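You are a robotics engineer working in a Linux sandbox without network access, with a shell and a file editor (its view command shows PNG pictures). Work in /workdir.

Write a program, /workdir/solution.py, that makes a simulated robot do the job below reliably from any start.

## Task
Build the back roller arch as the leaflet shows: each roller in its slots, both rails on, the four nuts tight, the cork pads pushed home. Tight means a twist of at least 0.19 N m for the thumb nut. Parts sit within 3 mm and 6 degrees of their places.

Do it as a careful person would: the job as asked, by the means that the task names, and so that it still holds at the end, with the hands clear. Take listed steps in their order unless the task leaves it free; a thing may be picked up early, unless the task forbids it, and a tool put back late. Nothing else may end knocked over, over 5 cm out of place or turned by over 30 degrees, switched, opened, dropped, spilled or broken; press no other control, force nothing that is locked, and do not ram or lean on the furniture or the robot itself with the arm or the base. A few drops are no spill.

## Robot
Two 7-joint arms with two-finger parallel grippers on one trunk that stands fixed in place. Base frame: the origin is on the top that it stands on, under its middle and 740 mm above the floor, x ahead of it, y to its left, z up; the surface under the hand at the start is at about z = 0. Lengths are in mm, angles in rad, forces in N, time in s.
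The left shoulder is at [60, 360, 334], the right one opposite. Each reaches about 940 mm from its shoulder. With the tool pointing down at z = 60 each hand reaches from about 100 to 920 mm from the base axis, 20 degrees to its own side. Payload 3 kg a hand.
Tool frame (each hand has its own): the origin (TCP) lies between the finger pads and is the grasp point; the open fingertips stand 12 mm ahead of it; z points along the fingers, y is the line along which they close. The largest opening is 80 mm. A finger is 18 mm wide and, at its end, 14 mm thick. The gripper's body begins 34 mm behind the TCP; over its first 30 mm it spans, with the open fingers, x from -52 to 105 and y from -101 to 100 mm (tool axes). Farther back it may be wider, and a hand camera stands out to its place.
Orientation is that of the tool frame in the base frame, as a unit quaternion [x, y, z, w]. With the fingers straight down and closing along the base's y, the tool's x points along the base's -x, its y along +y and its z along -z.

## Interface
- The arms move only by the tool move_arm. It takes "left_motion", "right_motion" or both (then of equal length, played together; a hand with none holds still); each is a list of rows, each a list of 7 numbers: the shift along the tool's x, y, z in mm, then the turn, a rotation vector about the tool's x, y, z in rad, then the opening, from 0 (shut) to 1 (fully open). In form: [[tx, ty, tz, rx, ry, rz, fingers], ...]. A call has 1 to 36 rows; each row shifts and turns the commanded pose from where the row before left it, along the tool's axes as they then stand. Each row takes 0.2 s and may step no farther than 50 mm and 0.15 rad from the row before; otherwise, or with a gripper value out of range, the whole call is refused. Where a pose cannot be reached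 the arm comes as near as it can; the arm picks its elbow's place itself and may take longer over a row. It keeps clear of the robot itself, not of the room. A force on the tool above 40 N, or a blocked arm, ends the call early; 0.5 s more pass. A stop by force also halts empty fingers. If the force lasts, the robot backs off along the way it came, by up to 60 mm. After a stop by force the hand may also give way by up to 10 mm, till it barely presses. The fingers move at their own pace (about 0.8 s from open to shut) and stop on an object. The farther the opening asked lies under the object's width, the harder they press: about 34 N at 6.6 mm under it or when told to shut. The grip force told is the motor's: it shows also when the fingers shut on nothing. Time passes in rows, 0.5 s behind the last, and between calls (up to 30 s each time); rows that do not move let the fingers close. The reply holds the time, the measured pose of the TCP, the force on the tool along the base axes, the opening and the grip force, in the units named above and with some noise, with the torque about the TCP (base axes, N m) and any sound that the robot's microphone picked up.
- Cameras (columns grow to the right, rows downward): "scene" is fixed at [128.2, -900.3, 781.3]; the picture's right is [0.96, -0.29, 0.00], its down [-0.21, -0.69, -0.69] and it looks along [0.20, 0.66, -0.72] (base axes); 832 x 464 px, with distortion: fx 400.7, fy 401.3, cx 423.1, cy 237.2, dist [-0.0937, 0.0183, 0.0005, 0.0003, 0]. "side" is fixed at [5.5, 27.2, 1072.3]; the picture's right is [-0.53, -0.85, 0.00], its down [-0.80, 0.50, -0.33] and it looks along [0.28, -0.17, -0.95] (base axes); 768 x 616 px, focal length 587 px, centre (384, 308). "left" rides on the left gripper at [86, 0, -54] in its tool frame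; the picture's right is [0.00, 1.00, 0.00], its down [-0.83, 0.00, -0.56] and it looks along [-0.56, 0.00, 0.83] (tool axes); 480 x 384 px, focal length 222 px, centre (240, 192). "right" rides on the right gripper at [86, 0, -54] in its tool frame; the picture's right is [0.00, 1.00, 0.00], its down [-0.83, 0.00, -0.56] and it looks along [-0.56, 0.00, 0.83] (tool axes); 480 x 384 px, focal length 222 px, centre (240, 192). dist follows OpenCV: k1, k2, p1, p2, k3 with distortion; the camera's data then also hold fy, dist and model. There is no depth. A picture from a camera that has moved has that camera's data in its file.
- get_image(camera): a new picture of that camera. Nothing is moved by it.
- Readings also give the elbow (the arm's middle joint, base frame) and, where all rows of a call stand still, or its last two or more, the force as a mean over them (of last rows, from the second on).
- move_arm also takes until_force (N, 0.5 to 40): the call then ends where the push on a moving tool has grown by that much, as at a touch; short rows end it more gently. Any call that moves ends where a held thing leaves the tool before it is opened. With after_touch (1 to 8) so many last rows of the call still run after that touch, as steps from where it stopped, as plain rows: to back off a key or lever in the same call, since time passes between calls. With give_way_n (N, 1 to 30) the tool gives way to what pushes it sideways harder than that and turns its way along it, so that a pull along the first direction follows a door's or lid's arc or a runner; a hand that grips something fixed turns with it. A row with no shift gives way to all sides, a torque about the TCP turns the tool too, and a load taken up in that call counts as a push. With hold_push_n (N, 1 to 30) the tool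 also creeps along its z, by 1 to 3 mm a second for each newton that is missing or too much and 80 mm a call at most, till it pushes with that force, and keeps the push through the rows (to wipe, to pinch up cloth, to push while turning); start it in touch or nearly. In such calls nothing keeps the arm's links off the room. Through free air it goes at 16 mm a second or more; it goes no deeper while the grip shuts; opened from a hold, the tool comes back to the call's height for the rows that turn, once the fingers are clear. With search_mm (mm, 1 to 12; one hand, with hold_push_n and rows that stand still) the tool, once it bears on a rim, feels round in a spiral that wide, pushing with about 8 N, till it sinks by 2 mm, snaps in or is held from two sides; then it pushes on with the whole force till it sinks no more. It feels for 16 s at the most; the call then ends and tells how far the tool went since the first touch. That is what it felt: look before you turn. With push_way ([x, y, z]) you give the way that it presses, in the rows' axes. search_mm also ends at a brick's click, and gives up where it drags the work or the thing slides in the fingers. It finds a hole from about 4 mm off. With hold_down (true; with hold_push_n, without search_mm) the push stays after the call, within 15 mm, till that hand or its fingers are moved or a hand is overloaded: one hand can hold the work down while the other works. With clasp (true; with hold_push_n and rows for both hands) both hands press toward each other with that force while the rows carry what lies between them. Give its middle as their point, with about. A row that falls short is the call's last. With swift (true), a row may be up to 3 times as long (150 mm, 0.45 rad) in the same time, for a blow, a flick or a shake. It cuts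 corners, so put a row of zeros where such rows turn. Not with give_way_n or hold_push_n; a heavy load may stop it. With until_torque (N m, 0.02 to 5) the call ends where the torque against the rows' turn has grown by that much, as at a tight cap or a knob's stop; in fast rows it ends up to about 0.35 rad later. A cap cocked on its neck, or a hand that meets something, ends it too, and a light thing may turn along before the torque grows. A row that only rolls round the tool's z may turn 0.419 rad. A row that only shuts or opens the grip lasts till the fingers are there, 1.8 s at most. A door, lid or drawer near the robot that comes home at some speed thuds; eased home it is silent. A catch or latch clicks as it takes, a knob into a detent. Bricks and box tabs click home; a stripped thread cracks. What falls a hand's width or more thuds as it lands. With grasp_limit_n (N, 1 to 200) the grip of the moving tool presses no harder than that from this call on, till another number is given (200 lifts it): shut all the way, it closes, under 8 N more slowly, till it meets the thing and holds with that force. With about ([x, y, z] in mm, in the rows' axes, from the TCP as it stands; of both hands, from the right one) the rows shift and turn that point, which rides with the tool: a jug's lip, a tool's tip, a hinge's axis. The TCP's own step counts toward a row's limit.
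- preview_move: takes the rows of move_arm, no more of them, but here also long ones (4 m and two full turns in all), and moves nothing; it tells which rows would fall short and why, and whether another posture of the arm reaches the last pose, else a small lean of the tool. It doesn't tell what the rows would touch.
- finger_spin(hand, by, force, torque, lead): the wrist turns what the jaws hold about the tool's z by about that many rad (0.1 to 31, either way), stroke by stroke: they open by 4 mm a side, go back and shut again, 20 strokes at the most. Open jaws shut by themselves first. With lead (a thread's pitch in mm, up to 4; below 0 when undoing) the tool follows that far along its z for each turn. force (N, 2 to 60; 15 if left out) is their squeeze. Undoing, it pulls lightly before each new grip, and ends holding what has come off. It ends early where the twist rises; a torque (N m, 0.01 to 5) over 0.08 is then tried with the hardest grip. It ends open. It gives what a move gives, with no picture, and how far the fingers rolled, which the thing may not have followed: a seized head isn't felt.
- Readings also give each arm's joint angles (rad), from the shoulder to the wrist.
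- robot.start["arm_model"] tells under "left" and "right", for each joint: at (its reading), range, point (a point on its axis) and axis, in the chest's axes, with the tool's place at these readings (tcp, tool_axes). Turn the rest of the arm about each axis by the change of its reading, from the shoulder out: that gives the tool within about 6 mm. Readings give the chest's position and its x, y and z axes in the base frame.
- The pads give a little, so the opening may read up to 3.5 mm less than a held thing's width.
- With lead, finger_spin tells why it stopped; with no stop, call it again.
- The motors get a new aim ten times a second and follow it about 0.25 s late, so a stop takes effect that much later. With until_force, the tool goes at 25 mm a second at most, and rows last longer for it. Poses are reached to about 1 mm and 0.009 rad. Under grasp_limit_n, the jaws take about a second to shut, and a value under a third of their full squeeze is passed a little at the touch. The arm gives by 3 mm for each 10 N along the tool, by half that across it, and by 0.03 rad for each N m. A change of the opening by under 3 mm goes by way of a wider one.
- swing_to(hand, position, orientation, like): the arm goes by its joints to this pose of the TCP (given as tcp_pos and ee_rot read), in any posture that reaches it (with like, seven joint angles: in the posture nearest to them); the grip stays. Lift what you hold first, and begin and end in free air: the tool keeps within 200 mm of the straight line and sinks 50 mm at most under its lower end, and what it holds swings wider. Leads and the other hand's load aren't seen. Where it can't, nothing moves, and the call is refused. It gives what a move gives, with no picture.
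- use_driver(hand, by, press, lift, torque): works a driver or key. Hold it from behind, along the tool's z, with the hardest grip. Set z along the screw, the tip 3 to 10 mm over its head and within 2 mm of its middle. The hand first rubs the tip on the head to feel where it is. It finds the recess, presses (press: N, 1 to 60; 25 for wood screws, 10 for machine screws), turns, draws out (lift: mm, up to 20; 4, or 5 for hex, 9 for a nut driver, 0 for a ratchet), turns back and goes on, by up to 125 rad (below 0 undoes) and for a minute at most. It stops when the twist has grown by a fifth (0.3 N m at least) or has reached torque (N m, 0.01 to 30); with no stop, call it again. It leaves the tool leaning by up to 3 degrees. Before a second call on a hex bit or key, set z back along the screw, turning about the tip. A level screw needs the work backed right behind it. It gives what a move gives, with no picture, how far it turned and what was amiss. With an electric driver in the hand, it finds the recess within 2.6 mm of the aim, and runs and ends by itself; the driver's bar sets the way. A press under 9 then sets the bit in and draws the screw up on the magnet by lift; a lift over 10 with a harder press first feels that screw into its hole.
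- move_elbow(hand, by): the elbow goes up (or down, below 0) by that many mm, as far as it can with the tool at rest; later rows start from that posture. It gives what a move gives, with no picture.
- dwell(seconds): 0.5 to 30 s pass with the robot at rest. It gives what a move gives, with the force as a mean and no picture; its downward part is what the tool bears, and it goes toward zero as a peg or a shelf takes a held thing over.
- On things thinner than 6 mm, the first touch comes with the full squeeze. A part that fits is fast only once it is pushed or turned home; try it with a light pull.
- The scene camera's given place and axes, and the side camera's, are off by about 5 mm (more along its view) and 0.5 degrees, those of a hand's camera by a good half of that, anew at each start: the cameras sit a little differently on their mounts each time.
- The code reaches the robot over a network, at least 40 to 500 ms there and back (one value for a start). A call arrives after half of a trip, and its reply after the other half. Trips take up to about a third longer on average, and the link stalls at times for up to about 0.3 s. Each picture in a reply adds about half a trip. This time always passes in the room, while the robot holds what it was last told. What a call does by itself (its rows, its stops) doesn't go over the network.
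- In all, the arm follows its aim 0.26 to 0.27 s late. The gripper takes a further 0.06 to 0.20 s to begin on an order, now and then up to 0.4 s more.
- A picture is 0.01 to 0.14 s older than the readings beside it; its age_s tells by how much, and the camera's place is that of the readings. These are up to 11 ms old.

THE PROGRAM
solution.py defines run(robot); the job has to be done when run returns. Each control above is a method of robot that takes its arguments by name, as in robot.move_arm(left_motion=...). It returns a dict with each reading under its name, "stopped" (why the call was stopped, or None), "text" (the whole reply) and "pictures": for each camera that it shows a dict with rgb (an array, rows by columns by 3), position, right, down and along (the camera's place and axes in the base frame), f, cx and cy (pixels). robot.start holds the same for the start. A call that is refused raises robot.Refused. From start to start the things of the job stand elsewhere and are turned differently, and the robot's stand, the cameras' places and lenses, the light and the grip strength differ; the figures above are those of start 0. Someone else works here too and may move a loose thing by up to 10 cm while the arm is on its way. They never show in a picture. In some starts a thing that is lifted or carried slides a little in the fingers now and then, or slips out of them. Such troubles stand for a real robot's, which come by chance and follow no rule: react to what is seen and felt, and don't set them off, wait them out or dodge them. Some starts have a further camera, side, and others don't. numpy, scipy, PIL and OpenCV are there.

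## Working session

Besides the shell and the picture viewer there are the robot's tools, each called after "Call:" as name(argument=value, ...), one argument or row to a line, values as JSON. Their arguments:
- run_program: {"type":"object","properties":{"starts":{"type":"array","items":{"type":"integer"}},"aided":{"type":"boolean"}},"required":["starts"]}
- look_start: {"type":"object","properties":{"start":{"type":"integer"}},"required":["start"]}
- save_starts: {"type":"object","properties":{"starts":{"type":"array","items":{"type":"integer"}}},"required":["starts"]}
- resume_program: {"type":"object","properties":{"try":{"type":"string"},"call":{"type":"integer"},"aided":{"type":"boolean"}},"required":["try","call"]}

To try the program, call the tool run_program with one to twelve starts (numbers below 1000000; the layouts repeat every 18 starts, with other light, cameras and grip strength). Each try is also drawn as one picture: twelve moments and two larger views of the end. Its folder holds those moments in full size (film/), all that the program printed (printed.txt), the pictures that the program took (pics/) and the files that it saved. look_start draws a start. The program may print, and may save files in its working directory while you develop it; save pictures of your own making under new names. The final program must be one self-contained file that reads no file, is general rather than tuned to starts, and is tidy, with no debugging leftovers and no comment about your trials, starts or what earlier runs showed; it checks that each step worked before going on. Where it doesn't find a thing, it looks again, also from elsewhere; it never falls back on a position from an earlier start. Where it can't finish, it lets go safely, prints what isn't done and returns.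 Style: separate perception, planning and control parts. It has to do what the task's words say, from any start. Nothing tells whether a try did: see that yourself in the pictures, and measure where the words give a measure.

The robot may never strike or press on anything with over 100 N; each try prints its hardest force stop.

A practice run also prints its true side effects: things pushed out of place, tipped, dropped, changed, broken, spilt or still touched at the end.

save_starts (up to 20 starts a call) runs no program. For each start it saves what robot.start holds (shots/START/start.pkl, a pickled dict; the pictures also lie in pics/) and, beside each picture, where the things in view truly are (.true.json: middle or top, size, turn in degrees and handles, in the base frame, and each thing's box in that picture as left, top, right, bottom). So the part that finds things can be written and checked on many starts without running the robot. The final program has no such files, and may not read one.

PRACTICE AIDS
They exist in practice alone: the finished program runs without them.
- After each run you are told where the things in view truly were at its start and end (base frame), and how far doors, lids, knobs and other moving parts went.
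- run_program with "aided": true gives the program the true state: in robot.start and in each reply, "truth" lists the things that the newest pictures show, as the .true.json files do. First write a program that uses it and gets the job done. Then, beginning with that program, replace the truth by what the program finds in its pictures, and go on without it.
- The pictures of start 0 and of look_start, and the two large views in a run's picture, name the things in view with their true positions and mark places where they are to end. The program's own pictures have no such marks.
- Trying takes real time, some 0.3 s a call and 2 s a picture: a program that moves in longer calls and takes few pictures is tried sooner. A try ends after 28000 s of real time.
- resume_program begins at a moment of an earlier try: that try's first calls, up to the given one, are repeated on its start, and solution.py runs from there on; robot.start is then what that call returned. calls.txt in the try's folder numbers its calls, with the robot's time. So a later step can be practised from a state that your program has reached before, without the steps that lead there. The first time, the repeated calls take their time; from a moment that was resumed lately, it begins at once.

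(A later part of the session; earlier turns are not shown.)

```bash
cd /workdir; cat src/80_job.py; cat dev/lib.py; cat dev/t65.py
```

```text
# ======================================================================================
# The job: the steps in their order
# ======================================================================================

STATIONS = {'left': [(340, 480), (380, 240), (380, 0), (150, 0)],
            'right': [(150, -680), (380, -740), (380, -490), (380, -240)]}
MOST_SETBACKS, MOST_MOVES = 12, 30


class Job:
    """Surveys the table, then fills seat after seat in the leaflet's order, planning anew after each move."""

    def __init__(self, robot):
        self.scene = Scene()
        self.rig = Rig(robot, self.scene)
        self.fitter = Fitter(self.rig)
        self.in_doubt = False

    def draw_back(self):
        """Takes both hands up and away from whatever may stand at the back of the table."""
        for hand in self.rig.hands.values():
            x, y, z = hand.tool[:3, 3]
            hand.move(pose((min(x, 400), y, max(z, 350)), hand.tool[:3, :3]))

    def sweep_table(self, offset=(0, 0), distance=400):
        views = []
        for side, spots in STATIONS.items():
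            self.rig.make_room(side)
            for spot in np.add(spots, offset):
                views += self.rig.look(side, (*spot, 0), distance, slants=(0, 10))
        return views

    def survey(self):
        """Finds the frame, calibrates the cameras on it, and then maps all else."""
        scene, views = self.scene, self.sweep_table()
        if not scene.spot_frame(views):
            views += self.sweep_table((-50, 90), 340)
            if not scene.spot_frame(views):
                raise Setback('the frame was not found')
        for side in SIDES[::-1]:
            self.rig.make_room(side)
            own = []
            for distance in (300, 230, 230):
                own += self.rig.look(side, scene.frame.middle, distance, own, slants=(15, 30))
            views += own
        calibrate(scene.frame, views, [])
        scene.map_all(views)

    def find(self, kind, views, area=WHOLE_TABLE):
        """Searches the views for a missing thing; True if it is found. A part is then looked at from close by."""
        missing = self.scene.missing(kind)
        if views and kind not in STEPS:
            self.scene.add_upright(kind, views, area)
        elif views:
            for spot in self.scene.traces(kind, views, area):
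                close = self.rig.look_around(spot, 3 * [150 + kind.radius], slants=(25, 45))
                if self.scene.add_stray(kind, close + nearest_views(views, spot, 2), spot):
                    break
        return self.scene.missing(kind) < missing

    def search_for(self, body, check_neighbours):
        """Looks for a lost thing around its last place; True if it is found. What lies near may have moved too."""
        scene, views, spot = self.scene, [], body.middle * (1, 1, 0)
        if body is scene.frame:
            return scene.find_frame_again(self.rig.look_around(spot, (330, 330)))
        for distances in ((260, 260), (340, 340)):
            if scene.missing(body.kind):
                views = self.rig.look_around(spot, distances, views)
                if check_neighbours:
                    scene.check([near for near in scene.others(scene.frame) if length(near.middle - spot) < 150], views)
                if self.find(body.kind, views, area_around(spot, 200 + body.kind.radius)):
                    return True
        return not scene.missing(body.kind)

    def search_lost(self):
        first = list(self.scene.lost)
        while self.scene.lost:
            body = self.scene.lost.pop(np.argmax([body.kind in STEPS for body in self.scene.lost]))
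            self.in_doubt |= not self.search_for(body, body in first)

    def look_again(self):
        """Goes over the whole table once more, from other viewpoints, for all that may have moved."""
        scene = self.scene
        views = self.sweep_table(self.rig.random.uniform(-90, 90, 2), 340)
        if not scene.remeasure(scene.frame, views):
            scene.find_frame_again(views)
        scene.check(scene.others(scene.frame), views)
        self.search_lost()
        for kind in scene.COUNTS:
            while scene.missing(kind) and self.find(kind, views):
                pass
        self.in_doubt = False

    def next_move(self):
        """Brings the scene up to date and plans one move towards the next part's seat."""
        scene, arms, failures = self.scene, self.rig.arms, self.fitter.failures
        if self.rig.load:
            return plan_onward(scene, arms, failures, self.rig.load)
        self.search_lost()
        kind = scene.next_kind()
        if self.in_doubt or not scene.loose(kind):
            self.look_again()
        if not scene.loose(kind):
            raise Setback(f'a {kind.name} was not found')
        return plan_move(scene, arms, failures, kind)

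    def advance(self):
        """Makes one move."""
        if not self.scene.room:
            self.draw_back()
            self.survey()
        plan = self.next_move()
        note_plan(self, plan)  # dev
        if plan:
            self.fitter.carry_out(plan)
        elif self.rig.load:
            self.scene.lose(self.rig.load.body)
            self.fitter.give_up_load()
        else:
            self.in_doubt = True
            raise Setback(f'no way was found to fetch a {self.scene.next_kind().name}')

    def open_seats(self):
        return {kind: len(seats) for kind in STEPS if (seats := self.scene.free_seats(kind))}

    def fill_seat(self):
        """Makes moves until one more part is built in; False if that seems hopeless."""
        before, setbacks = self.open_seats(), 0
        for _ in range(MOST_MOVES):
            try:
                self.advance()
            except Setback as setback:
                note('SETBACK', setback)  # dev
                print(f'Setback: {setback}.')
                setbacks += 1
                self.in_doubt |= isinstance(setback, Bump) or setbacks % 4 == 0
            if self.open_seats() != before or setbacks == MOST_SETBACKS:
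                break
        return self.open_seats() != before

    def finish(self):
        """Empties the hands and takes them clear."""
        if self.rig.load:
            self.fitter.give_up_load()
        for side in 2 * SIDES:
            with suppress(Setback):
                self.rig.park(side)

    def report(self):
        undone = [f'{count} x {kind.name} not built in' for kind, count in self.open_seats().items()]
        if self.fitter.slack_nuts:
            undone.append(f'{self.fitter.slack_nuts} x {NUT.name} down, but not shown to be tight')
        return 'Not done: ' + ', '.join(undone) + '.' if undone else 'The arch is built.'


def run(robot):
    job = Job(robot)
    try:
        while job.open_seats() and job.fill_seat():
            pass
    finally:
        job.finish()
        print(job.report())
import os
os.environ['OMP_NUM_THREADS']='1';os.environ['OPENBLAS_NUM_THREADS']='1'
import glob,sys,pickle,time,json
sys.path.insert(0,'/workdir/tmp')
from mont import mont
for _f in sorted(glob.glob('/workdir/src/*.py')): exec(compile(open(_f).read(),_f,'exec'))
np.set_printoptions(precision=2,suppress=True,linewidth=170)
VERBOSE=[False]
def _fmt(a):
    if isinstance(a, np.ndarray) and a.shape == (4, 4):
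        return '<%.1f %.1f %.1f|%.1f %.1f %.1f>' % (*a[:3, 3], *Rotation.from_matrix(a[:3, :3] @ (DOWN[:3, :3] if a[2, 2] < -0.2 else np.eye(3))).as_euler('ZYX', degrees=True))
    if isinstance(a, Body): return a.kind.name + _fmt(a.pose)
    if isinstance(a, (float, np.floating)): return '%.2f' % a
    if isinstance(a, (list, tuple)): return '[' + ' '.join(map(_fmt, a)) + ']'
    return str(a)
def note(*a):
    if VERBOSE[0]: print(*map(_fmt,a))
exec(open('/workdir/dev/trace.py').read().split('_TK =')[1].split('def note_plan')[0].join(['_TK =','']))
def pr(*a): print(*map(_fmt,a),flush=True)
def trace(run):
    out=[];f=open(glob.glob(f'/workdir/runs/{run}/trace.pkl')[0],'rb')
    while True:
        try: out.append(pickle.load(f))
        except Exception: return out
OTHER=dict(left='right',right='left')
TRUEKIND={'arch frame':FRAME,'smooth roller':SMOOTH,'ridged roller':RIDGED,'ball roller':BALL,'curved rail':RAIL,'cork pad':PAD,'thumb nut':NUT}
def truebody(t):
    k=TRUEKIND[t['name']];T=turn(z=t['yaw']+(90 if k in ROLLERS or k is PAD else 0));T[:3,3]=t['centre']-k.middle
    return Body(k,T)
def truths(T):
    d={}
    for n,k,r in T:
        if isinstance(r,dict):
            for t in r.get('truth',[]):
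                if t['name'] in TRUEKIND: d[t['name'],tuple(np.round(np.array(t['centre'])/1))]=truebody(t)
    return list(d.values())
def shots(T):
    out=[];last=T[0][2]
    for i,(n,k,r) in enumerate(T):
        if n=='get_image' and k['camera'] in SIDES:
            p=dict(r['pictures'][k['camera']]);p['rgb']=cv2.imdecode(p['rgb'],1);out.append((k['camera'],p,last,i))
        elif isinstance(r,dict) and 'left_tcp_pos' in r: last=r
    return out
SURVEYS=sorted([d.split('/')[-1] for d in glob.glob('/workdir/runs/009*')+glob.glob('/workdir/runs/01[01]_*')],key=lambda s:int(s.split('start')[1])%18)
def mkviews(T,cams=None):
    st=T[0][2];arms={s:Arm(st['arm_model'][s],st['chest position']) for s in SIDES};cams=cams or {s:Camera() for s in SIDES};V=[]
    for s,p,last,i in shots(T):
        o=OTHER[s];A=arms[s]
        balls=np.vstack([POLE,A.base,arms[o].base,arms[o].balls(last[o+'_joint angles']),A.balls(last[s+'_joint angles'])[A.part_of_ball<5]])
        v=View(cams[s],p,last[s+'_tcp_pos'],last[s+'_finger_gap'],balls);v.call=i;v.side=s;v.truth=T[i][2].get('truth');V.append(v)
    return V,cams,arms
def overlay(v,bodies,sc=2):
    im=cv2.resize(v.image[...,::-1].astype(np.uint8),None,fx=sc,fy=sc,interpolation=cv2.INTER_CUBIC)
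    for b in bodies:
        some=outline(b,v,[o for o in bodies if o is not b])
        if len(some)<1: continue
        m=match_edges(b,v,some,1.5)
        for q,d,w in zip(v.project(m.points),m.offsets,m.weights):
            cv2.circle(im,tuple((((q+.5)*sc-.5)*16).round().astype(int)),8,(0,255,0) if w>0.2 and abs(d)<0.6 else (0,0,255),-1,16,4)
    return im
cv2.setNumThreads(1)
KIND={k.name:k for k in (FRAME,*ROLLERS,RAIL,NUT,PAD,*RACKS,LEAFLET)}
def loadscene(i):
    B,room,arms=pickle.load(open(f'/workdir/tmp/scene{i}.pkl','rb'));S=Scene();S.bodies=[Body(KIND[n],p) for n,p in B];S.frame=S.bodies[0];S.room=room;vars(room).pop('cloud',None);vars(room).setdefault('beyond',room.grid[...,0]>735)
    return S,arms
def topview(S,sc=0.33,extra=()):
    r=S.room;im=np.zeros(r.heights.shape+(3,),np.uint8);im[r.bare]=(90,60,40)
    col=cv2.applyColorMap(np.uint8(np.clip(r.heights,0,255)),cv2.COLORMAP_JET);im[r.heights>0]=col[r.heights>0]
    im=cv2.resize(im,None,fx=6*sc,fy=6*sc,interpolation=cv2.INTER_NEAREST)
    for P,c in [(b.cloud,(255,255,255)) for b in S.bodies]+[(e,(0,255,0)) for e in extra]:
        q=np.clip(((P[:,:2]-r.grid[0,0]+3)*sc).astype(int),0,np.array(im.shape[:2])-1);im[q[:,0],q[:,1]]=c
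    return np.ascontiguousarray(im[::-1,::-1])
def scene_at(run,call):
    f=open(glob.glob(f'/workdir/runs/{run}/scenes.pkl')[0],'rb');room=Room.__new__(Room);vars(room).update(pickle.load(f));last=None
    while True:
        try: x=pickle.load(f)
        except Exception: break
        if x[0]<=call or last is None: last=x
    S=Scene();S.room=room;vars(room).setdefault('beyond',room.grid[...,0]>735)
    for n,p,s in last[1]:
        b=Body(KIND[n],p);S.bodies.append(b)
        if s is not None: b.seat=[q for q in STEPS[b.kind] if np.allclose(q,s)][0]
    S.frame=S.bodies[0]
    for s,(m,t) in last[2].items(): S.cameras[s].mount,S.cameras[s].tints=m,list(t)
    return S
def armsof(T):
    st=T[0][2];return {s:Arm(st['arm_model'][s],st['chest position']) for s in SIDES}
def state_at(T,call):
    last=T[0][2]
    for n,k,r in T[:call+1]:
        if isinstance(r,dict) and 'left_tcp_pos' in r: last=r
    return last
def views_of(run,lo,hi,call=None):
    S=scene_at(run,call or lo);T=trace(run)
    T=[(n,k,r) if n!='get_image' or lo<=i<=hi else ('skip',k,'') for i,(n,k,r) in enumerate(T[:hi+1])]
    V,c,arms=mkviews(T,S.cameras);return S,V,arms
def hardcase(a):
    i,L,name=pickle.load(open(a,'rb'));S,arms=loadscene(i);S.bodies=[];K=KIND[name]
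    for n,p,s in L:
        b=Body(KIND[n],p);S.bodies.append(b)
        if s is not None: b.seat=[q for q in STEPS[b.kind] if np.allclose(q,s)][0]
    S.frame=S.bodies[0];return S,arms,K
def show(p):
    if p is None: return 'None'
    return '%s %s %.0f'%(type(p).__name__,p.body.kind.name,p.cost)+(' way %s'%p.way.round() if isinstance(p,Shove) else '')
def jsonviews(run,n=None):
    d=glob.glob(f'/workdir/runs/{run}')[0]+'/pics/';arms=loadscene(0)[1];S=Scene();V=[]
    fs=sorted(glob.glob(d+'*_left.json')+glob.glob(d+'*_right.json'),key=lambda f:int(os.path.basename(f).split('_')[0]))[2:][:n]
    for f in fs:
        j=json.load(open(f));s=f[:-5].split('_')[-1];j['rgb']=cv2.imread(f[:-4]+'png')[...,::-1]
        R=np.column_stack([j['right'],j['down'],j['along']])@CAMERA_MOUNT[:3,:3].T;p=np.array(j['position'])-R@CAMERA_MOUNT[:3,3]
        o=OTHER[s];v=View(S.cameras[s],j,p,80,np.vstack([POLE,arms[s].base,arms[o].base,arms[o].balls(PARKED)]));v.truth=None;v.side=s;V.append(v)
    return S,V,arms
from lib import *
S,V,arms=jsonviews(sys.argv[1],14)
S.spot_frame(V[:8]);calibrate(S.frame,V,[]);S.map_all(V)
pr({k.name:S.missing(k) for k in S.COUNTS if S.missing(k)},[c.tint for c in S.cameras.values()])
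r=S.room;pr(r.grid[r.on_table].min(0),r.grid[r.on_table].max(0))
VERBOSE[0]=True;pr(search(RIDGED,V,S.bodies,1,WHOLE_TABLE))
g=Sweep(V,WHOLE_TABLE,S.bodies,3).layer('table',0)[::-1,::-1];w=Sweep(V,WHOLE_TABLE,S.bodies,3).layer('wood',30)[::-1,::-1]
a=topview(S,0.34);f=lambda g:cv2.resize(np.uint8(np.clip(np.dstack([g]*3),0,1)*255),a.shape[1::-1])
cv2.imwrite('../tmp/m.png',np.vstack([a,f(g),f(w)]))
```

```bash
cd /workdir; sed -n 255,430p src/40_perception.py
```

```text
WHOLE_TABLE = ((-60, -1050), (780, 690))
CELL, LAYER = 3.0, 6.0
CERTAIN, SURE, LIKELY = 0.5, 0.35, 0.22


def area_around(point, reach):
    return np.clip([point[:2] - reach, point[:2] + reach], *WHOLE_TABLE)


class Sweep:
    """Level maps of an area at any height, each pieced together from what several views show there.

    Where a view shows one of the others it tells nothing, unless that is among those beneath and lower than the map.
    """

    def __init__(self, views, area, others, cell=CELL, beneath=()):
        self.origin, self.cell, self.layers = np.array(area[0], float), cell, {}
        self.size = np.maximum((np.array(area[1]) - self.origin) / cell, 1).astype(int)
        self.xs, self.ys = (np.float32(start + cell * np.arange(count)) for start, count in zip(self.origin, self.size))
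        self.views = [(view, view.cover([body for body in others if body not in beneath])) for view in views]
        self.stacked = bool(beneath)
        if self.stacked:
            self.views = [(view, np.where(cover < 0, view.cover(beneath), np.float32(1e4)))
                          for view, cover in self.views]

    def warps(self, colour, z):
        """For each view: the map of a colour, the map of the hidden heights, and each cell's depth in the view."""
        for view, cover in self.views:
            maps = cv2.warpPerspective(cv2.merge([view.colours[colour], cover]),
                                       view.from_plane((*self.origin, z), self.cell), self.size[::-1],
                                       flags=cv2.INTER_LINEAR | cv2.WARP_INVERSE_MAP, borderValue=(0, 1e4))
            a, b, c, d = np.float32(inverse(view.pose)[2])
            yield maps[..., 0], maps[..., 1], (a * self.xs + c * z + d)[:, None] + b * self.ys

    def layer(self, colour, z):
        """How surely each cell shows the colour in all views that see it."""
        if (colour, z) not in self.layers:
            total, weights = 0, 0
            for shown, cover, depth in self.warps(colour, z):
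                weight = ((cover < z * self.stacked) & (depth > 30)) * (200 / np.maximum(depth, 200)) ** 3
                total, weights = total + weight * shown, weights + weight
            self.layers[colour, z] = np.float32((total + 0.004) / (weights + 0.01)) ** 2
        return self.layers[colour, z]

    def guesses(self, kind, rest, count, rises=(0,)):
        """The poses at which the thing's top and its surroundings best match the maps, with their scores.

        There are so many at most for each of the rises, by which the thing may lie higher than its rest.
        """
        points, weights = template(kind, rest.pose)
        levels, border = np.round(points[:, 2] / LAYER), int(length(points[:, :2]).max() / self.cell) + 1
        layers = {level: np.dstack([np.pad(self.layer(kind.colour, level * LAYER + rise), border) for rise in rises])
                  for level in set(levels)}
        best = np.full((*self.size, len(rises)), -1, np.float32)
        best_yaw = np.zeros_like(best)
        for yaw in np.arange(-rest.span / 2, rest.span / 2, min(10, np.degrees(2 * self.cell / kind.radius))):
            cells = np.round(apply(turn(z=yaw), points)[:, :2] / self.cell).astype(int) + border
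            score = np.zeros_like(best)
            for (i, j), level, weight in zip(cells, levels, weights):
                cv2.scaleAdd(layers[level][i:i + self.size[0], j:j + self.size[1]], weight, score, score)
            best_yaw[score > best], best = yaw, np.maximum(best, score)
        peaks = np.argwhere((best == ndimage.maximum_filter(best, (13, 13, 1))) & (best > 0.12))
        peaks = sorted(map(tuple, peaks), key=lambda peak: -best[peak])
        return [(best[i, j, k], shift(self.xs[i], self.ys[j], rise) @ turn(z=best_yaw[i, j, k]) @ rest.pose)
                for k, rise in enumerate(rises) for i, j, _ in [peak for peak in peaks if peak[2] == k][:count]]


def template(kind, rest):
    """Points on the top of a lying thing, with positive weights, and just beside it, with negative ones."""
    points = apply(rest, kind.cloud)
    origin = points[:, :2].min(0) - 4.5 * kind.spacing
    cells = ((points[:, :2] - origin) / kind.spacing).astype(int)
    heights = np.full(cells.max(0) + 5, -1.0)
    np.maximum.at(heights, tuple(cells.T), points[:, 2])
    filled = ndimage.binary_closing(heights >= 0)
    nearest = ndimage.distance_transform_edt(heights < 0, return_distances=False, return_indices=True)
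    away = ndimage.distance_transform_edt(~filled)
    groups = []
    for region in (ndimage.binary_erosion(filled), (away > 1.1) & (away < 2.3)):
        group = np.c_[origin + (np.argwhere(region) + 0.5) * kind.spacing, heights[tuple(nearest)][region]]
        groups.append(spread_out(group[group[:, 2] < 130], 50))
    return np.vstack(groups), np.repeat([1 / len(groups[0]), -1 / len(groups[1])], list(map(len, groups)))


def overlap(a, b):
    """Whether two bodies would take up the same room."""
    apart = length(a.middle - b.middle)
    if apart > a.kind.radius + b.kind.radius:
        return False
    return (a.kind is b.kind and apart < 8) or np.mean(b.gaps(apply(a.pose, a.kind.skin.points[::5])) < -1) > 0.04


def nearest_views(views, point, count=5):
    """The nearest views that have the point well in the picture."""
    showing = [view for view in views if angle(view.pose[:3, 2], point - view.eye) < 55]
    return sorted(showing, key=lambda view: length(point - view.eye))[:count]


def agreement(found):
    """How well a fit's edges match, to choose between poses of a thing that is known to be there."""
    return np.sqrt(found.share * found.support)


def quality(found):
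    """How sure it is that the thing is there."""
    return found.support * (0.7 if found.colour is None else min(1.0, found.colour / 0.6))


def fit_lying(kind, guess, views, others):
    """Fits a thing that lies on the table. A roller may lie in a rack, and its ridges can be taken for each other."""
    if kind not in ROLLERS:
        return fit(kind, guess, views, others)
    found = max((fit(kind, shift(z=z) @ guess, views, others, LEVEL) for z in (0, RACK_RISE)), key=quality)
    rise = found.body.pose[2, 3] - guess[2, 3]
    settled = shift(z=min((-rise, RACK_RISE - rise), key=abs) if rise < RACK_RISE + 4 else 0) @ found.body.pose
    slips = (0, -RIDGE_PITCH, RIDGE_PITCH) if kind is RIDGED else (0,)
    return max((fit(kind, settled @ shift(x), views, others) for x in slips), key=quality)


def search(kind, views, others, count, area):
    """The upright things of a kind that the views show in an area, apart from those known, the surest first."""
    fits = []
    for score, guess in Sweep(views, area, others).guesses(kind, kind.rest, count + 4):
        found = fit_lying(kind, guess, nearest_views(views, guess[:3, 3]), others)
        note('   cand', found.body, 'score', score, 'sup', found.support, 'col', found.colour, 'spr', found.spread)  # dev
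        fits.append((score + 2 * quality(found), found))
    accepted = []
    for merit, found in sorted(fits, key=lambda pair: -pair[0]):
        if (merit > 1.1 and found.colour and quality(found) > SURE and found.spread < 2
                and not any(overlap(found.body, other) for other in [*others, *accepted])):
            accepted.append(found.body)
            found.body.merit = quality(found), found  # dev
    return accepted


def is_borne(body, others, slack):
    """Whether a body lies on the table or on one of the others."""
    points = apply(body.pose, body.kind.sparse)
    return points[:, 2].min() < slack or any(
        length(body.middle - other.middle) < body.kind.radius + other.kind.radius and other.gaps(points).min() < slack
        for other in others)


def stray_guesses(kind, views, others, area, step, count):
    """Each way up in which a fallen part may lie, with scored poses for it, the best first.

    It may lie on the table or on other things, level or aslant; heights are tried at this step.
    """
    sweep = Sweep(views, area, others, np.clip(kind.radius / 12, CELL, 2 * CELL),
                  [other for other in others if other.kind.colour != kind.colour])
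    slopes = np.arange(0, min(70, 0.75 * kind.radius) if kind is not NUT else 1, step) / kind.radius
    for roll in kind.rolls + kind.leans:
        guesses = []
        for tilt in both_ways(*np.degrees(np.arcsin(slopes))):
            rest = Rest(kind.lying(turn(y=tilt) @ turn(x=roll)), 360 if roll % 180 else kind.rest.span)
            guesses += sweep.guesses(kind, rest, count, range(0, 90, step))
        yield roll, sorted([(score, guess) for score, guess in guesses if is_borne(Body(kind, guess), others, step)],
                           key=lambda pair: -pair[0])


def fit_stray(kind, views, others, spot):
    """The best fit of a part that lies near a spot in any way, or None."""
    def merit(found):
        possible = (found.colour and found.body.cloud[:, 2].min() > -4 and is_borne(found.body, others, RACK_RISE + 1.5)
                    and not any(overlap(found.body, other) for other in others))
        return found.support * found.colour if possible else 0

    def best_fits(guesses, reach):
        fits = [fit(kind, guess, views, others, ANYHOW, reach=reach) for guess in guesses]
        return sorted(filter(merit, fits), key=merit, reverse=True)

    starts = []
    for roll, guesses in stray_guesses(kind, views, others, area_around(spot, 40 + kind.radius / 2), 12, 1):
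        yaws = range(0, 360, 45 if kind is NUT else 180) if roll % 180 and kind is not RAIL else (0,)
        for _, guess in guesses[:max(2, 8 // len(yaws))]:
            middle = Body(kind, guess).middle
```

```bash
cd /workdir; cat src/20_parts.py; ls runs | tail -40 | tr '\n' ' '; nproc; ls runs/039_start205 runs/039_start205/pics | head -60; cat runs/039_start205/printed.txt
```

```text
# ======================================================================================
# Models: the things of the job
# ======================================================================================

Rest = namedtuple('Rest', 'pose span')


class Kind(Shape):
    """One sort of thing, with x along its length and z upwards.

    Its span is the range of headings that need to be told apart. After a fall it is turned about x:
    by one of its rolls on the bare table, or by about one of its leans against something.
    """

    def __init__(self, name, colour, pieces, rest=np.eye(4), span=180, rolls=(0,), leans=(), spin_axis=None,
                 spacing=3.0):
        super().__init__(pieces, spacing)
        self.name, self.colour, self.rest = name, colour, Rest(rest, span)
        self.rolls, self.leans, self.spin_axis = rolls, leans, spin_axis
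        self.middle = (self.corners.min(0) + self.corners.max(0)) / 2
        self.radius = length(self.corners - self.middle).max()

    def lying(self, place):
        """The pose with the same rotation in which the thing touches the table, its middle over the origin."""
        return shift(*-apply(place, self.middle)[:2], -apply(place, self.corners)[:, 2].min()) @ place

    def levelled(self, place):
        """The same pose; a round thing is spun so that one of its other axes lies level."""
        if self.spin_axis is None:
            return place
        axis = place[:3, self.spin_axis]
        across = unit(np.cross(UP + (1e-6, 0, 0), axis))
        return pose(place[:3, 3], np.roll([axis, across, np.cross(axis, across)], self.spin_axis, axis=0).T)

    def settled(self, place):
        """The nearest pose in which the thing lies on the bare table."""
        place = self.levelled(place)
        roll = min(both_ways(*self.rolls), key=lambda roll: angle(turn(x=roll)[2, :3], place[2, :3]))
        return shift(*apply(place, self.middle)[:2]) @ turn(z=heading(place)) @ self.lying(turn(x=roll))


class Body:
    """A thing where it is believed to be. Once it is built in, its seat is its pose on the frame."""

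    def __init__(self, kind, place):
        self.kind, self.pose, self.seat = kind, place, None

    @property
    def middle(self):
        return apply(self.pose, self.kind.middle)

    @property
    def cloud(self):
        return apply(self.pose, self.kind.cloud)

    @property
    def has_fallen(self):
        """Whether it lies otherwise than upright on the table."""
        return self.kind not in ROLLERS and (self.pose[2, 2] < 0.99 or self.pose[2, 3] > 2)

    def gaps(self, points):
        return self.kind.gaps(apply(inverse(self.pose), points))

    def hides(self, points, eye, grown=-0.1):
        local = inverse(self.pose)
        return self.kind.hides(apply(local, points), apply(local, eye), grown)


SLOT_PITCH, ARCH_END, PLATE_END_TOP, BAR_TOP, STUD_TOP = 40, 145, 30, 26, 50
STUD_X, STUD_Y, PEG_X, PEG_Y, RAIL_THICKNESS, NUT_HEIGHT = 166, 66, 167, 26, 7, 15
RIDGE_PITCH, RACK_RISE = 8.42, 6


def arch(x):
    """How high the arch rises over its flat ends."""
    return 45 * max(0.0, 1 - (x / ARCH_END) ** 2)


def frame_pieces():
    def top(x):
        return PLATE_END_TOP - 0.3 + arch(x)

    plate, foot, slot = (57, 75), 2.3, 4.4
    quarter = [box((ARCH_END, 185), plate, (foot, top(185))),
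               lathe([(29, 3), (STUD_TOP - 1.5, 3), (STUD_TOP, 2)], 16) + (STUD_X, STUD_Y, 0),
               lathe([(25, 3.5), (36, 3.5), (37, 2.5)], 16) + (PEG_X, PEG_Y, 0)]
    for a, b in ((k * SLOT_PITCH + slot, (k + 1) * SLOT_PITCH - slot) for k in range(4)):
        outline = [(a, foot), (a, top(a) - 3), (a + 1.7, top(a + 1.7))]
        if b < ARCH_END:
            outline += [((a + b) / 2, top((a + b) / 2)), (b - 1.7, top(b - 1.7)), (b, top(b) - 3), (b, foot)]
        else:
            outline += [(ARCH_END, top(ARCH_END)), (ARCH_END, foot)]
        quarter.append(prism(outline, plate))
    slots = [box((x - slot, x + slot), plate, (foot, top(x) - 10.7)) for x in SLOT_PITCH * np.arange(-3, 4)]
    bar = box((148, 184.6), (-57, 57), (4.3, BAR_TOP))
    return mirrored(mirrored(quarter, 0) + slots, 1) + mirrored([bar], 0)


def rail_pieces():
    xs = np.linspace(0, ARCH_END, 11)
    half = [prism([(x, arch(x) + z) for x in pair for z in (0, RAIL_THICKNESS)], (-9, 9))
            for pair in zip(xs, xs[1:])]
    end = box((ARCH_END, 185), (-9, 9), (0, RAIL_THICKNESS))
    return mirrored(half + [end, hole(RAIL_THICKNESS) + (STUD_X, 0, 0)], 0)


def hole(depth, radius=3.3):
    """A plug that barely stands out of the faces and so gives the rims of a hole as edges."""
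    return lathe([(-0.05, radius), (depth + 0.05, radius)], 16)


def roller_pieces(drum_profiles):
    profiles = drum_profiles + [[(50, 4), (73, 4), (74, 3)], [(-1, 7), (20, 7)]]
    return mirrored([lathe(profile)[:, [2, 0, 1]] for profile in profiles], 0)


def pad_pieces():
    angles = np.linspace(0, np.pi, 13)
    across, high = np.sign(np.cos(angles)) * np.abs(np.cos(angles)) ** 0.6, np.abs(np.sin(angles)) ** 0.6
    corners = []
    for x, half_width, top in ((29, 17.1, 28.3), (40, 15.5, 27.7), (44, 12.8, 25.2), (45.8, 10.4, 21)):
        section = list(zip(half_width * across, 14.4 + (top - 14.4) * high)) + [(half_width, 0), (-half_width, 0)]
        corners += [(side * x, y, z) for y, z in section for side in (1, -1)]
    return [np.array(corners)] + mirrored([hole(10, 4) + (PEG_Y, 0, 0)], 0)


def rack_pieces(slots):
    middles = (np.arange(slots) - (slots - 1) / 2) * 56
    cuts = [middles[0] - 20, *(middles[:, None] + (-5.5, 5.5)).ravel(), middles[-1] + 20]
    bar = [box(cuts[i:i + 2], (57, 75), (0, 20 if i % 2 else 30)) for i in range(len(cuts) - 1)]
    return mirrored(bar, 1) + [box((-10, 10), (-57, 57), (0, 5))]


def roller_kind(name, colour, drum_profiles):
    return Kind(name, colour, roller_pieces(drum_profiles), rest=shift(z=18), spin_axis=0)


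FRAME = Kind('frame', 'wood', frame_pieces())
RIDGED = roller_kind('ridged roller', 'wood', [[(x - 4.21, 14.8), (x - 0.7, 18), (x + 0.7, 18), (x + 4.21, 14.8)]
                                               for x in 35 + RIDGE_PITCH * np.arange(-2, 3)])
BALL = roller_kind('ball roller', 'teal', [[(35 + 22.9 * np.cos(a), 18.1 * np.sin(a))
                                            for a in np.linspace(0.2, np.pi - 0.2, 14)]])
SMOOTH = roller_kind('smooth roller', 'walnut', [[(14, 16), (16, 18.1), (54, 18.1), (56, 16)]])
ROLLERS = (RIDGED, BALL, SMOOTH)
RAIL = Kind('rail', 'walnut', rail_pieces(), rolls=(0, 90, 180), leans=(25, 55, 125, 155))
NUT = Kind('thumb nut', 'brass', [lathe([(5.3, 12.9), (13.5, 12.9), (NUT_HEIGHT, 12)], 32),
                                  lathe([(0, 8), (6, 8)], 16), hole(NUT_HEIGHT)],
           span=1, rolls=(0, 45, 90, 180), leans=(135,), spin_axis=2)
PAD = Kind('cork pad', 'wood', pad_pieces(), rolls=(0, 90, 180), leans=(45, 135))
RACKS = (Kind('long rack', 'wood', rack_pieces(4)), Kind('short rack', 'wood', rack_pieces(3)))
LEAFLET = Kind('leaflet', 'paper', [apply(shift(z=5) @ turn(y=30), box((0, 2), (-210, 210), (0, 294)))],
               span=120, spacing=5.0)


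AXLE_HEIGHTS = {0: 68.0, 40: 64.6, 80: 54.3, 120: 37.2}


def roller_seats(*xs):
    return [shift(x, 0, AXLE_HEIGHTS[abs(x)]) @ turn(z=90) for x in xs]


# The leaflet's steps in their order: the kind of part, and its poses on the frame.
STEPS = {RIDGED: roller_seats(0, -80, 80), BALL: roller_seats(-40, 40), SMOOTH: roller_seats(-120, 120),
         RAIL: [shift(0, y, PLATE_END_TOP) for y in (-STUD_Y, STUD_Y)],
         NUT: [shift(x, y, PLATE_END_TOP + RAIL_THICKNESS) for x in (-STUD_X, STUD_X) for y in (-STUD_Y, STUD_Y)],
         PAD: [shift(x, 0, BAR_TOP) @ turn(z=90) for x in (-PEG_X, PEG_X)]}
MIDDLE_SEAT = STEPS[RIDGED][0]

035_start175 035_start176 036_start175 037_start177 037_start178 037_start179 037_start180 037_start181 037_start182 037_start183 037_start184 037_start185 037_start186 037_start187 037_start188 038_start189 038_start190 038_start191 038_start192 038_start193 038_start194 038_start195 038_start196 038_start197 038_start198 038_start199 038_start200 039_start201 039_start202 039_start203 039_start204 039_start205 039_start206 039_start207 039_start208 039_start209 039_start210 039_start211 039_start212 040_start205 2
runs/039_start205:
calls.txt
film
film.png
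pics
printed.txt
solution.py

runs/039_start205/pics:
000_left.json
000_left.png
000_right.json
000_right.png
000_scene.json
000_scene.png
000_side.json
000_side.png
007_left.json
007_left.png
011_left.json
011_left.png
014_left.json
014_left.png
018_left.json
018_left.png
024_right.json
024_right.png
028_right.json
028_right.png
032_right.json
032_right.png
035_right.json
035_right.png
039_right.json
039_right.png
043_right.json
043_right.png
047_right.json
047_right.png
055_left.json
055_left.png
059_left.json
059_left.png
063_left.json
063_left.png
072_right.json
072_right.png
085_right.json
085_right.png
088_right.json
088_right.png
095_right.json
095_right.png
101_right.json
101_right.png
113_right.json
113_right.png
117_right.json
117_right.png
124_right.json
Setback: a ridged roller was not found.
Setback: a ridged roller was not found.
Setback: a ridged roller was not found.
Setback: a ridged roller was not found.
Setback: a ridged roller was not found.
Setback: a ridged roller was not found.
Setback: a ridged roller was not found.
Setback: a ridged roller was not found.
Setback: a ridged roller was not found.
Setback: a ridged roller was not found.
Setback: a ridged roller was not found.
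Setback: a ridged roller was not found.
Not done: 1 x ridged roller not built in, 2 x ball roller not built in, 2 x smooth roller not built in, 2 x rail not built in, 4 x thumb nut not built in, 2 x cork pad not built in.
```

```bash
cd /workdir; head -70 runs/039_start205/calls.txt | cut -c1-150; cat src/30_robot.py | sed -n 1,121p
```

```text
1 1.9 s move_arm
2 2.9 s move_arm
3 6.3 s swing_to
4 9.2 s swing_to
5 11.0 s move_arm
6 11.3 s get_image
7 13.3 s swing_to
8 14.3 s move_arm
9 14.6 s get_image
10 16.5 s swing_to
11 17.5 s move_arm
12 17.8 s get_image
13 20.2 s swing_to
14 21.2 s move_arm
15 21.5 s get_image
16 24.5 s swing_to
17 28.1 s swing_to
18 30.8 s swing_to
19 31.8 s move_arm
20 32.1 s get_image
21 35.0 s swing_to
22 36.8 s move_arm
23 37.1 s get_image
24 39.0 s swing_to
25 40.0 s move_arm
26 40.3 s get_image
27 42.2 s swing_to
28 43.3 s move_arm
29 43.6 s get_image
30 46.5 s swing_to
31 47.5 s move_arm
32 47.8 s get_image
33 51.5 s swing_to
34 52.5 s move_arm
35 52.8 s get_image
36 58.9 s swing_to
37 59.9 s move_arm
38 60.2 s get_image
39 62.7 s swing_to
40 65.5 s swing_to
41 68.4 s swing_to
42 71.5 s swing_to
43 72.5 s move_arm
44 72.8 s get_image
45 76.5 s swing_to
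46 77.5 s move_arm
47 77.8 s get_image
48 84.5 s swing_to
49 85.5 s move_arm
50 85.8 s get_image
51 107.0 s move_arm
52 110.5 s swing_to
53 112.5 s swing_to
54 116.1 s swing_to
55 118.6 s swing_to
56 119.6 s move_arm
57 119.9 s get_image
58 121.4 s move_arm
59 123.2 s move_arm
60 125.0 s move_arm
61 126.3 s move_arm
62 129.3 s move_arm
63 130.3 s move_arm
64 132.1 s swing_to
65 136.3 s swing_to
66 137.3 s move_arm
67 137.6 s get_image
68 139.4 s move_arm
69 140.4 s move_arm
70 140.7 s get_image

# ======================================================================================
# Models: the robot
# ======================================================================================

SIDES = ('left', 'right')
OTHER = {'left': 'right', 'right': 'left'}
FINGERTIP, WIDEST, BASE_RADIUS = 12.3, 80.0, 97.0
CAMERA_MOUNT = pose((86, 0, -53.7), [[0, -0.8274, -0.5616], [1, 0, 0], [0, -0.5616, 0.8274]])
POLE = np.array([(0, 0, 15, 52), (0, 0, 60, 45), (35, 0, 90, 32), (65, 0, 90, 28), (-50, 0, 90, 35)]
                + [(22 - 0.18 * z, 0, z, 24) for z in range(125, 1000, 35)], float)
# The robot keeps its hands out of a collar round each arm's foot.
COLLAR = lathe([(z, 101.5) for z in range(32, 141, 6)] + [(140, r) for r in (94, 86, 78, 70)], 120) + (60, 360, 0)


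@lru_cache(maxsize=None)
def hand_shape(opening, with_camera=True):
    """The gripper in the tool frame: two fingers, palm, camera bracket, camera and wrist."""
    inner = opening / 2
    finger = np.vstack([box((-9, 9), (inner, inner + 14), (FINGERTIP,)),
                        box((-10.5, 10.5), (inner, inner + 28), (-24, -34))])
    palm = np.vstack([box((-x, x), (-y, y), zs) for x, y, zs in (
        (18, 60, (-34,)), (13, 94, (-34,)), (15, 99, (-38,)), (18, 102, (-44,)), (20, 103, (-60, -120)),
        (32, 40, (-90, -120)))])
    camera = [box((-52.5, 0), (-15, 15), (-43, -85)),
              np.vstack([prism([(0, -36), (50, -36), (84, -58), (84, -100), (0, -100)], (-20, 20)),
                         prism([(74, -36), (97, -50), (109, -66), (109, -76), (92, -100)], (-12, 12))])]
    return Shape(mirrored([finger], 1) + [palm] + (camera if with_camera else []))


class Arm:
    """Kinematics and bulk of one arm, in the joint angles that the robot reads."""
    UPPER, OFFSET, FORE, WRIST, HAND = 316.0, 82.5, 384.0, 88.0, 207.0
    ZERO = np.array([0, 0, 0, 0, 0, np.pi, np.pi])
    LINKS = [(0, 0, 0), (0, 0, -90), (0, UPPER, 90), (OFFSET, 0, 90), (-OFFSET, FORE, -90), (0, 0, 90),
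             (WRIST, HAND, 90)]
    # Balls (x, y, z, radius) that fill the base, from the shoulder, and each link, in its own frame.
    BASE = [(0, 0, -320, 76), (-40, 35, -320, 58), (-40, -35, -320, 58), (-85, 45, -320, 58), (-85, -45, -320, 58),
            (0, 0, -270, 70), (0, 0, -215, 62), (0, 0, -170, 60)]
    BALLS = [[(0, -75, 0, 58), (0, -30, 0, 60), (0, -25, -70, 55), (0, 0, -120, 60)],
             [(0, 0, 30, 58), (0, 0, 75, 58), (0, -70, 25, 55), (0, -120, 0, 58), (0, -170, 0, 58)],
             [(0, 0, -100, 58), (20, 10, -55, 55), (80, 60, 0, 54), (80, 20, 0, 54)],
             [(0, 0, 20, 54), (0, 0, 60, 54), (-65, 55, 10, 55), (-82, 100, 0, 56)],
             [(0, 0, -240, 55), (0, 15, -200, 50), (0, 55, -160, 38), (0, 78, -115, 32), (0, 85, -70, 34),
              (0, 80, 0, 50), (0, 35, 0, 50)],
             [(0, 0, 5, 50), (45, 10, 0, 46), (88, 35, 0, 48), (88, -10, 0, 48)],
             [(0, 0, -175, 46), (0, 0, -135, 46), (0, -60, -125, 30)]]
    HAND_BALLS = [(0, y, z, 32) for y in (-75, -25, 25, 75) for z in (-55, -95)] + [
        (45, 0, -70, 25), (86, 0, -60, 28), (0, 25, -10, 25), (0, -25, -10, 25)]

    def __init__(self, model, chest):
        self.shoulder = np.round(chest) + model['point'][0]
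        self.low, self.high = np.array(model['range'], float).T
        mirror = np.sign(model['axis'][0][2])
        self.sign = np.array([mirror, 1, mirror, -1, mirror, -1, mirror])
        self.base = np.array(self.BASE, float) + (*self.shoulder, 0)
        balls = self.BALLS + [self.HAND_BALLS]
        self.part_of_ball = np.repeat(np.arange(8), [len(some) for some in balls])
        self.local_balls = np.vstack(balls).astype(float)
        for link in range(7):
            self.local_balls[self.part_of_ball == link, 1 + link % 2] *= mirror

    def frames(self, joints):
        """Poses of the seven links, (..., 7, 4, 4); the last one is the tool's."""
        angles = np.asarray(joints, float) * self.sign + self.ZERO
        out = np.empty(angles.shape + (4, 4))
        frame = pose(self.shoulder)
        for i, (a, d, twist) in enumerate(self.LINKS):
            c, s = np.cos(angles[..., i]), np.sin(angles[..., i])
            ct, st = np.cos(np.radians(twist)), np.sin(np.radians(twist))
            step = np.zeros(c.shape + (4, 4))
            step[..., 0, 0], step[..., 0, 1] = c, -s
            step[..., 1, 0], step[..., 1, 1] = s * ct, c * ct
            step[..., 2, 0], step[..., 2, 1] = s * st, c * st
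            step[..., :, 2], step[..., :, 3] = (0, -st, ct, 0), (a, -st * d, ct * d, 1)
            frame = frame @ step
            out[..., i, :, :] = frame
        return out

    def tool(self, joints):
        return self.frames(joints)[..., 6, :, :]

    def balls(self, joints):
        """The balls of the moving links and of the hand in the base frame, (..., count, 4)."""
        frames = self.frames(joints)[..., np.minimum(self.part_of_ball, 6), :, :]
        out = np.einsum('...nij,nj->...ni', frames[..., :3], self.local_balls[:, :3]) + frames[..., 3]
        out[..., 3] = self.local_balls[:, 3]
        return out

    def postures(self, tool, step=0.03):
        """All postures that put the tool at this pose, sampled along the last joint."""
        last = np.tile(np.arange(self.low[6], self.high[6], step) * self.sign[6] + self.ZERO[6], 2)
        branch = np.repeat([1, -1], len(last) // 2)
        x7, y7, z7 = tool[:3, :3].T
        x6, y6 = np.cos(last)[:, None] * x7 - np.sin(last)[:, None] * y7, -z7
        wrist = tool[:3, 3] - self.HAND * z7 - self.WRIST * x6 - self.shoulder
        span, out = length(wrist), unit(wrist)
        upper, fore = np.hypot(self.UPPER, self.OFFSET), np.hypot(self.FORE, self.OFFSET)
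        upper_skew, fore_skew = np.arctan2(self.OFFSET, self.UPPER), np.arctan2(self.OFFSET, self.FORE)
        with np.errstate(invalid='ignore'):
            at_elbow = np.arccos((upper ** 2 + fore ** 2 - span ** 2) / (2 * upper * fore))
            at_wrist = np.arccos((fore ** 2 + span ** 2 - upper ** 2) / (2 * fore * span)) + fore_skew
            a, b = dot(out, x6), dot(out, y6)
            q6 = np.arctan2(a, b) + branch * np.arccos(np.cos(at_wrist) / np.hypot(a, b))
        q4 = at_elbow - np.pi - upper_skew - fore_skew
        z5 = np.sin(q6)[:, None] * x6 + np.cos(q6)[:, None] * y6
        x5 = np.cos(q6)[:, None] * x6 - np.sin(q6)[:, None] * y6
        x4 = -unit(out - dot(out, z5)[:, None] * z5)
        q5 = np.arctan2(-dot(x5, np.cross(x4, z5)), dot(x5, x4))
        z3 = np.sin(q4)[:, None] * x4 + np.cos(q4)[:, None] * z5
        x3 = np.cos(q4)[:, None] * x4 - np.sin(q4)[:, None] * z5
        found = []
        for lean in (1, -1):
            q1 = np.arctan2(lean * z3[:, 1], lean * z3[:, 0])
            q2 = lean * np.arccos(np.clip(z3[:, 2], -1, 1))
            z2 = np.stack([-np.sin(q1), np.cos(q1), 0 * q1], axis=1)
            q3 = np.arctan2(dot(x3, z2), dot(x3, np.cross(z2, z3)))
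            found.append(np.stack([q1, q2, q3, q4, q5, q6 % (2 * np.pi), last], axis=1))
        joints = (np.vstack(found) - self.ZERO) * self.sign
        return joints[np.all((joints >= self.low) & (joints <= self.high), axis=1)]
```

```bash
cd /workdir; cat src/60_control.py
```

```text
# ======================================================================================
# Control
# ======================================================================================

class Link:
    """The calls to the robot, and its newest readings."""

    def __init__(self, robot):
        self.robot, self.readings = robot, robot.start

    def call(self, name, **arguments):
        """Runs one control; False if it was refused."""
        try:
            self.readings = getattr(self.robot, name)(**arguments)
        except self.robot.Refused as refusal:
            note('REFUSED', name, refusal)  # dev
            return False
        return True


class Hand:
    """Drives one arm and its gripper. It keeps track of the commanded pose, from which rows are counted."""

    def __init__(self, link, side):
        self.link, self.side = link, side
        self.aim, self.opening = self.tool, min(self.gap, WIDEST)

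    def read(self, name):
        return np.array(self.link.readings[f'{self.side}_{name}'], float)

    @property
    def tool(self):
        return pose(self.read('tcp_pos'), Rotation.from_quat(self.read('ee_rot')).as_matrix())

    @property
    def joints(self):
        return self.read('joint angles')

    @property
    def gap(self):
        return float(self.read('finger_gap'))

    @property
    def stopped(self):
        return bool(self.link.readings['stopped'])

    def row(self, step=(0, 0, 0), rotation=(0, 0, 0)):
        return [*map(float, step), *map(float, rotation), self.opening / WIDEST]

    def row_to(self, target):
        """One row to a pose. The robot rounds shifts to 0.1 mm, so the aim follows the rounded row."""
        step, rotation = apply(inverse(self.aim), target[:3, 3]).round(1), rotation_between(self.aim, target)
        self.aim = pose(apply(self.aim, step), target[:3, :3])
        return self.row(step, rotation.round(6))

    def rows_to(self, target, step=40.0, turn_step=8.0):
        """The rows of a straight move."""
        start, count = self.aim, int(max(np.divide(difference(self.aim, target), (step, turn_step)))) + 1
        return [self.row_to(between(start, target, (i + 1) / count)) for i in range(count)]

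    def play(self, rows, **options):
        """Runs rows; True if they ran to their end."""
        for first in range(0, len(rows), 36):
            done = self.link.call('move_arm', **{f'{self.side}_motion': rows[first:first + 36]}, **options)
            if not done or self.stopped or 'reach' in self.link.readings['text']:
                self.aim = self.tool
                return False
        return True

    def move(self, target, step=40.0, **options):
        """Goes straight to a pose; True if it got there."""
        return self.play(self.rows_to(target, step), **options)

    def creep(self, target, force=5.0, speed=25.0):
        """Goes slowly straight to a pose; False if the tool met something on the way."""
        start, way = self.aim, target[:3, 3] - self.aim[:3, 3]
        if self.move(target, step=speed / 5, until_force=force):
            return True
        self.aim = between(start, target, dot(self.tool[:3, 3] - start[:3, 3], unit(way)) / max(length(way), 1))
        return False

    def follow(self, tools):
        """Goes through a series of poses; True if it got to the last."""
        return self.play([row for tool in tools for row in self.rows_to(tool)])

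    def roll_rows(self, roll, step=0.31):
        """The rows that roll the tool by so many rad about its z."""
        count = int(abs(roll) / step) + 1
        return [self.row_to(self.aim @ turn(z=np.degrees(roll / count))) for _ in range(count)]

    def roll_until(self, roll, torque, step):
        """Rolls the tool about its z; True if it was stopped because the twist grew by so many N m."""
        return (not self.play(self.roll_rows(roll, step), until_torque=torque)
                and 'torque' in str(self.link.readings['stopped']))

    def rest(self, rows=1):
        self.play([self.row()] * rows)

    def open_to(self, opening):
        if opening != self.opening:
            self.opening = opening
            self.rest()

    def withdraw(self, opening):
        """Opens the fingers and takes them away from what was between them."""
        self.open_to(opening)
        start = self.aim
        self.play(self.rows_to(backed(start, 0), step=6) + self.rows_to(backed(start), step=15))

    def swing(self, target, joints):
        """Goes by the joints to a pose, in the given posture; False if the robot declines."""
        done = self.link.call('swing_to', hand=self.side, position=target[:3, 3].tolist(), like=joints.tolist(),
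                              orientation=Rotation.from_matrix(target[:3, :3]).as_quat().tolist())
        if done:
            self.aim = self.tool if self.stopped else target
        return done

    def picture(self):
        """A picture from this hand's camera, once the arm has settled."""
        self.rest()
        return self.link.robot.get_image(camera=self.side)['pictures'][self.side]


class Setback(Exception):
    """A move didn't work out as planned."""


class Bump(Setback):
    """An arm has met something where nothing was known to be."""


Load = namedtuple('Load', 'side body in_hand')


class Rig:
    """Both arms at work in the scene: they travel round the things and each other, carry a part and take views."""

    def __init__(self, robot, scene):
        self.link, self.scene, self.load = Link(robot), scene, None
        self.hands = {side: Hand(self.link, side) for side in SIDES}
        self.arms = {side: Arm(robot.start['arm_model'][side], robot.start['chest position']) for side in SIDES}
        self.random = np.random.default_rng(0)

    def take(self, side, body, tool):
        """Notes that a hand, at this pose, holds a body as that lies now."""
        self.load = Load(side, body, inverse(tool) @ body.pose)

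    def check_load(self):
        """Keeps the carried part's pose up to date, and notices when it has left the fingers."""
        if self.load:
            side, body, in_hand = self.load
            body.pose = self.hands[side].tool @ in_hand
            if not is_held(body.kind, in_hand, self.hands[side].gap):
                self.hands[side].rest(3)
            if self.hands[side].gap < 3:
                self.load = None
                self.scene.lose(body)
                raise Setback(f'a {body.kind.name} slipped out of the fingers')

    def planner(self, side):
        carried = [self.load.body] if self.load and self.load.side == side else []
        return ArmPlanner(self.arms[side], self.hands[side].joints, Obstacles(self.scene.clouds(*carried)),
                          self.arms[OTHER[side]], self.hands[OTHER[side]].joints)

    def bulk(self, side):
        """Points in a tool's frame that its load may take up; a rail can tip between the fingers."""
        if not self.load or self.load.side != side:
            return np.zeros((0, 3))
        kind = self.load.body.kind
        points = np.vstack([apply(turn(y=pitch) @ self.load.in_hand, kind.sparse)
                            for pitch in ((0, -6, 6) if kind is RAIL else (0,))])
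        return points[thinned(points, 8)]

    def travel(self, side, tool, joints):
        """Brings a hand to a pose in a given posture; False if no way was found."""
        hand, arm = self.hands[side], self.arms[side]
        for _ in range(3):
            path = route(self.planner(side), joints, hand.gap, self.bulk(side), self.random)
            if path is None:
                note('no route', side, tool)  # dev
                return False
            for posture in path:
                target = tool if posture is joints else arm.tool(posture)
                if not hand.swing(target, posture):
                    leg = np.linspace(hand.joints, posture, 2 + int(np.abs(posture - hand.joints).max() / 0.1))
                    hand.follow([*arm.tool(leg[1:-1]), target])
                if hand.stopped:
                    self.check_load()
                    raise Bump('an arm was stopped on its way')
                self.check_load()
                if difference(hand.tool, target)[0] > 5 or np.abs(hand.joints - posture).max() > 0.8:
                    break
            else:
                return True
        return False

    def park(self, side):
        return (np.abs(PARKED - self.hands[side].joints).max() < 0.25
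                or self.travel(side, self.arms[side].tool(PARKED), PARKED))

    def make_room(self, side):
        """Takes the other arm out of this one's way."""
        if not self.park(OTHER[side]):
            self.park(side)
            self.park(OTHER[side])

    def view(self, side):
        hand, arm, other = self.hands[side], self.arms[side], self.arms[OTHER[side]]
        picture = hand.picture()
        balls = np.vstack([POLE, arm.base, arm.balls(hand.joints)[arm.part_of_ball < 5],
                           other.base, other.balls(self.hands[OTHER[side]].joints)])
        view = View(self.scene.cameras[side], picture, hand.read('tcp_pos'), hand.gap, balls)
        view.truth = picture.get('truth')  # dev
        self.check_load()
        self.scene.notice_gaps(view, self.load and self.load.body)
        return view

    def look(self, side, target, distance, unlike=(), slants=(0, 22, 40)):
        """A list with a view of the target that differs from those given; empty if the hand can't get one."""
        viewpoints = self.planner(side).viewpoints(np.asarray(target, float), distance, self.hands[side].gap,
                                                   [view.tool for view in unlike], slants)
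        return next(([self.view(side)] for tool, joints in viewpoints[:3] if self.travel(side, tool, joints)), [])

    def glance(self, target):
        """Views from those hands that are near a target already."""
        return [self.view(side) for side in SIDES if length(self.hands[side].tool[:3, 3] - target) < 400]

    def look_around(self, target, distances, views=(), slants=(0, 22, 40)):
        """Adds views of a target from several sides, by the empty hand or else by the one that is placed better."""
        views, fresh, loaded = list(views), [], self.load and self.load.side
        awkward = {side: abs(length(target[:2] - self.arms[side].shoulder[:2]) - 420) for side in SIDES}
        for side in sorted(SIDES, key=lambda side: (side == loaded, awkward[side])):
            if not fresh:
                if OTHER[side] != loaded:
                    self.make_room(side)
                for distance in distances:
                    fresh += self.look(side, target, distance, views + fresh, slants)
        return views + fresh
```

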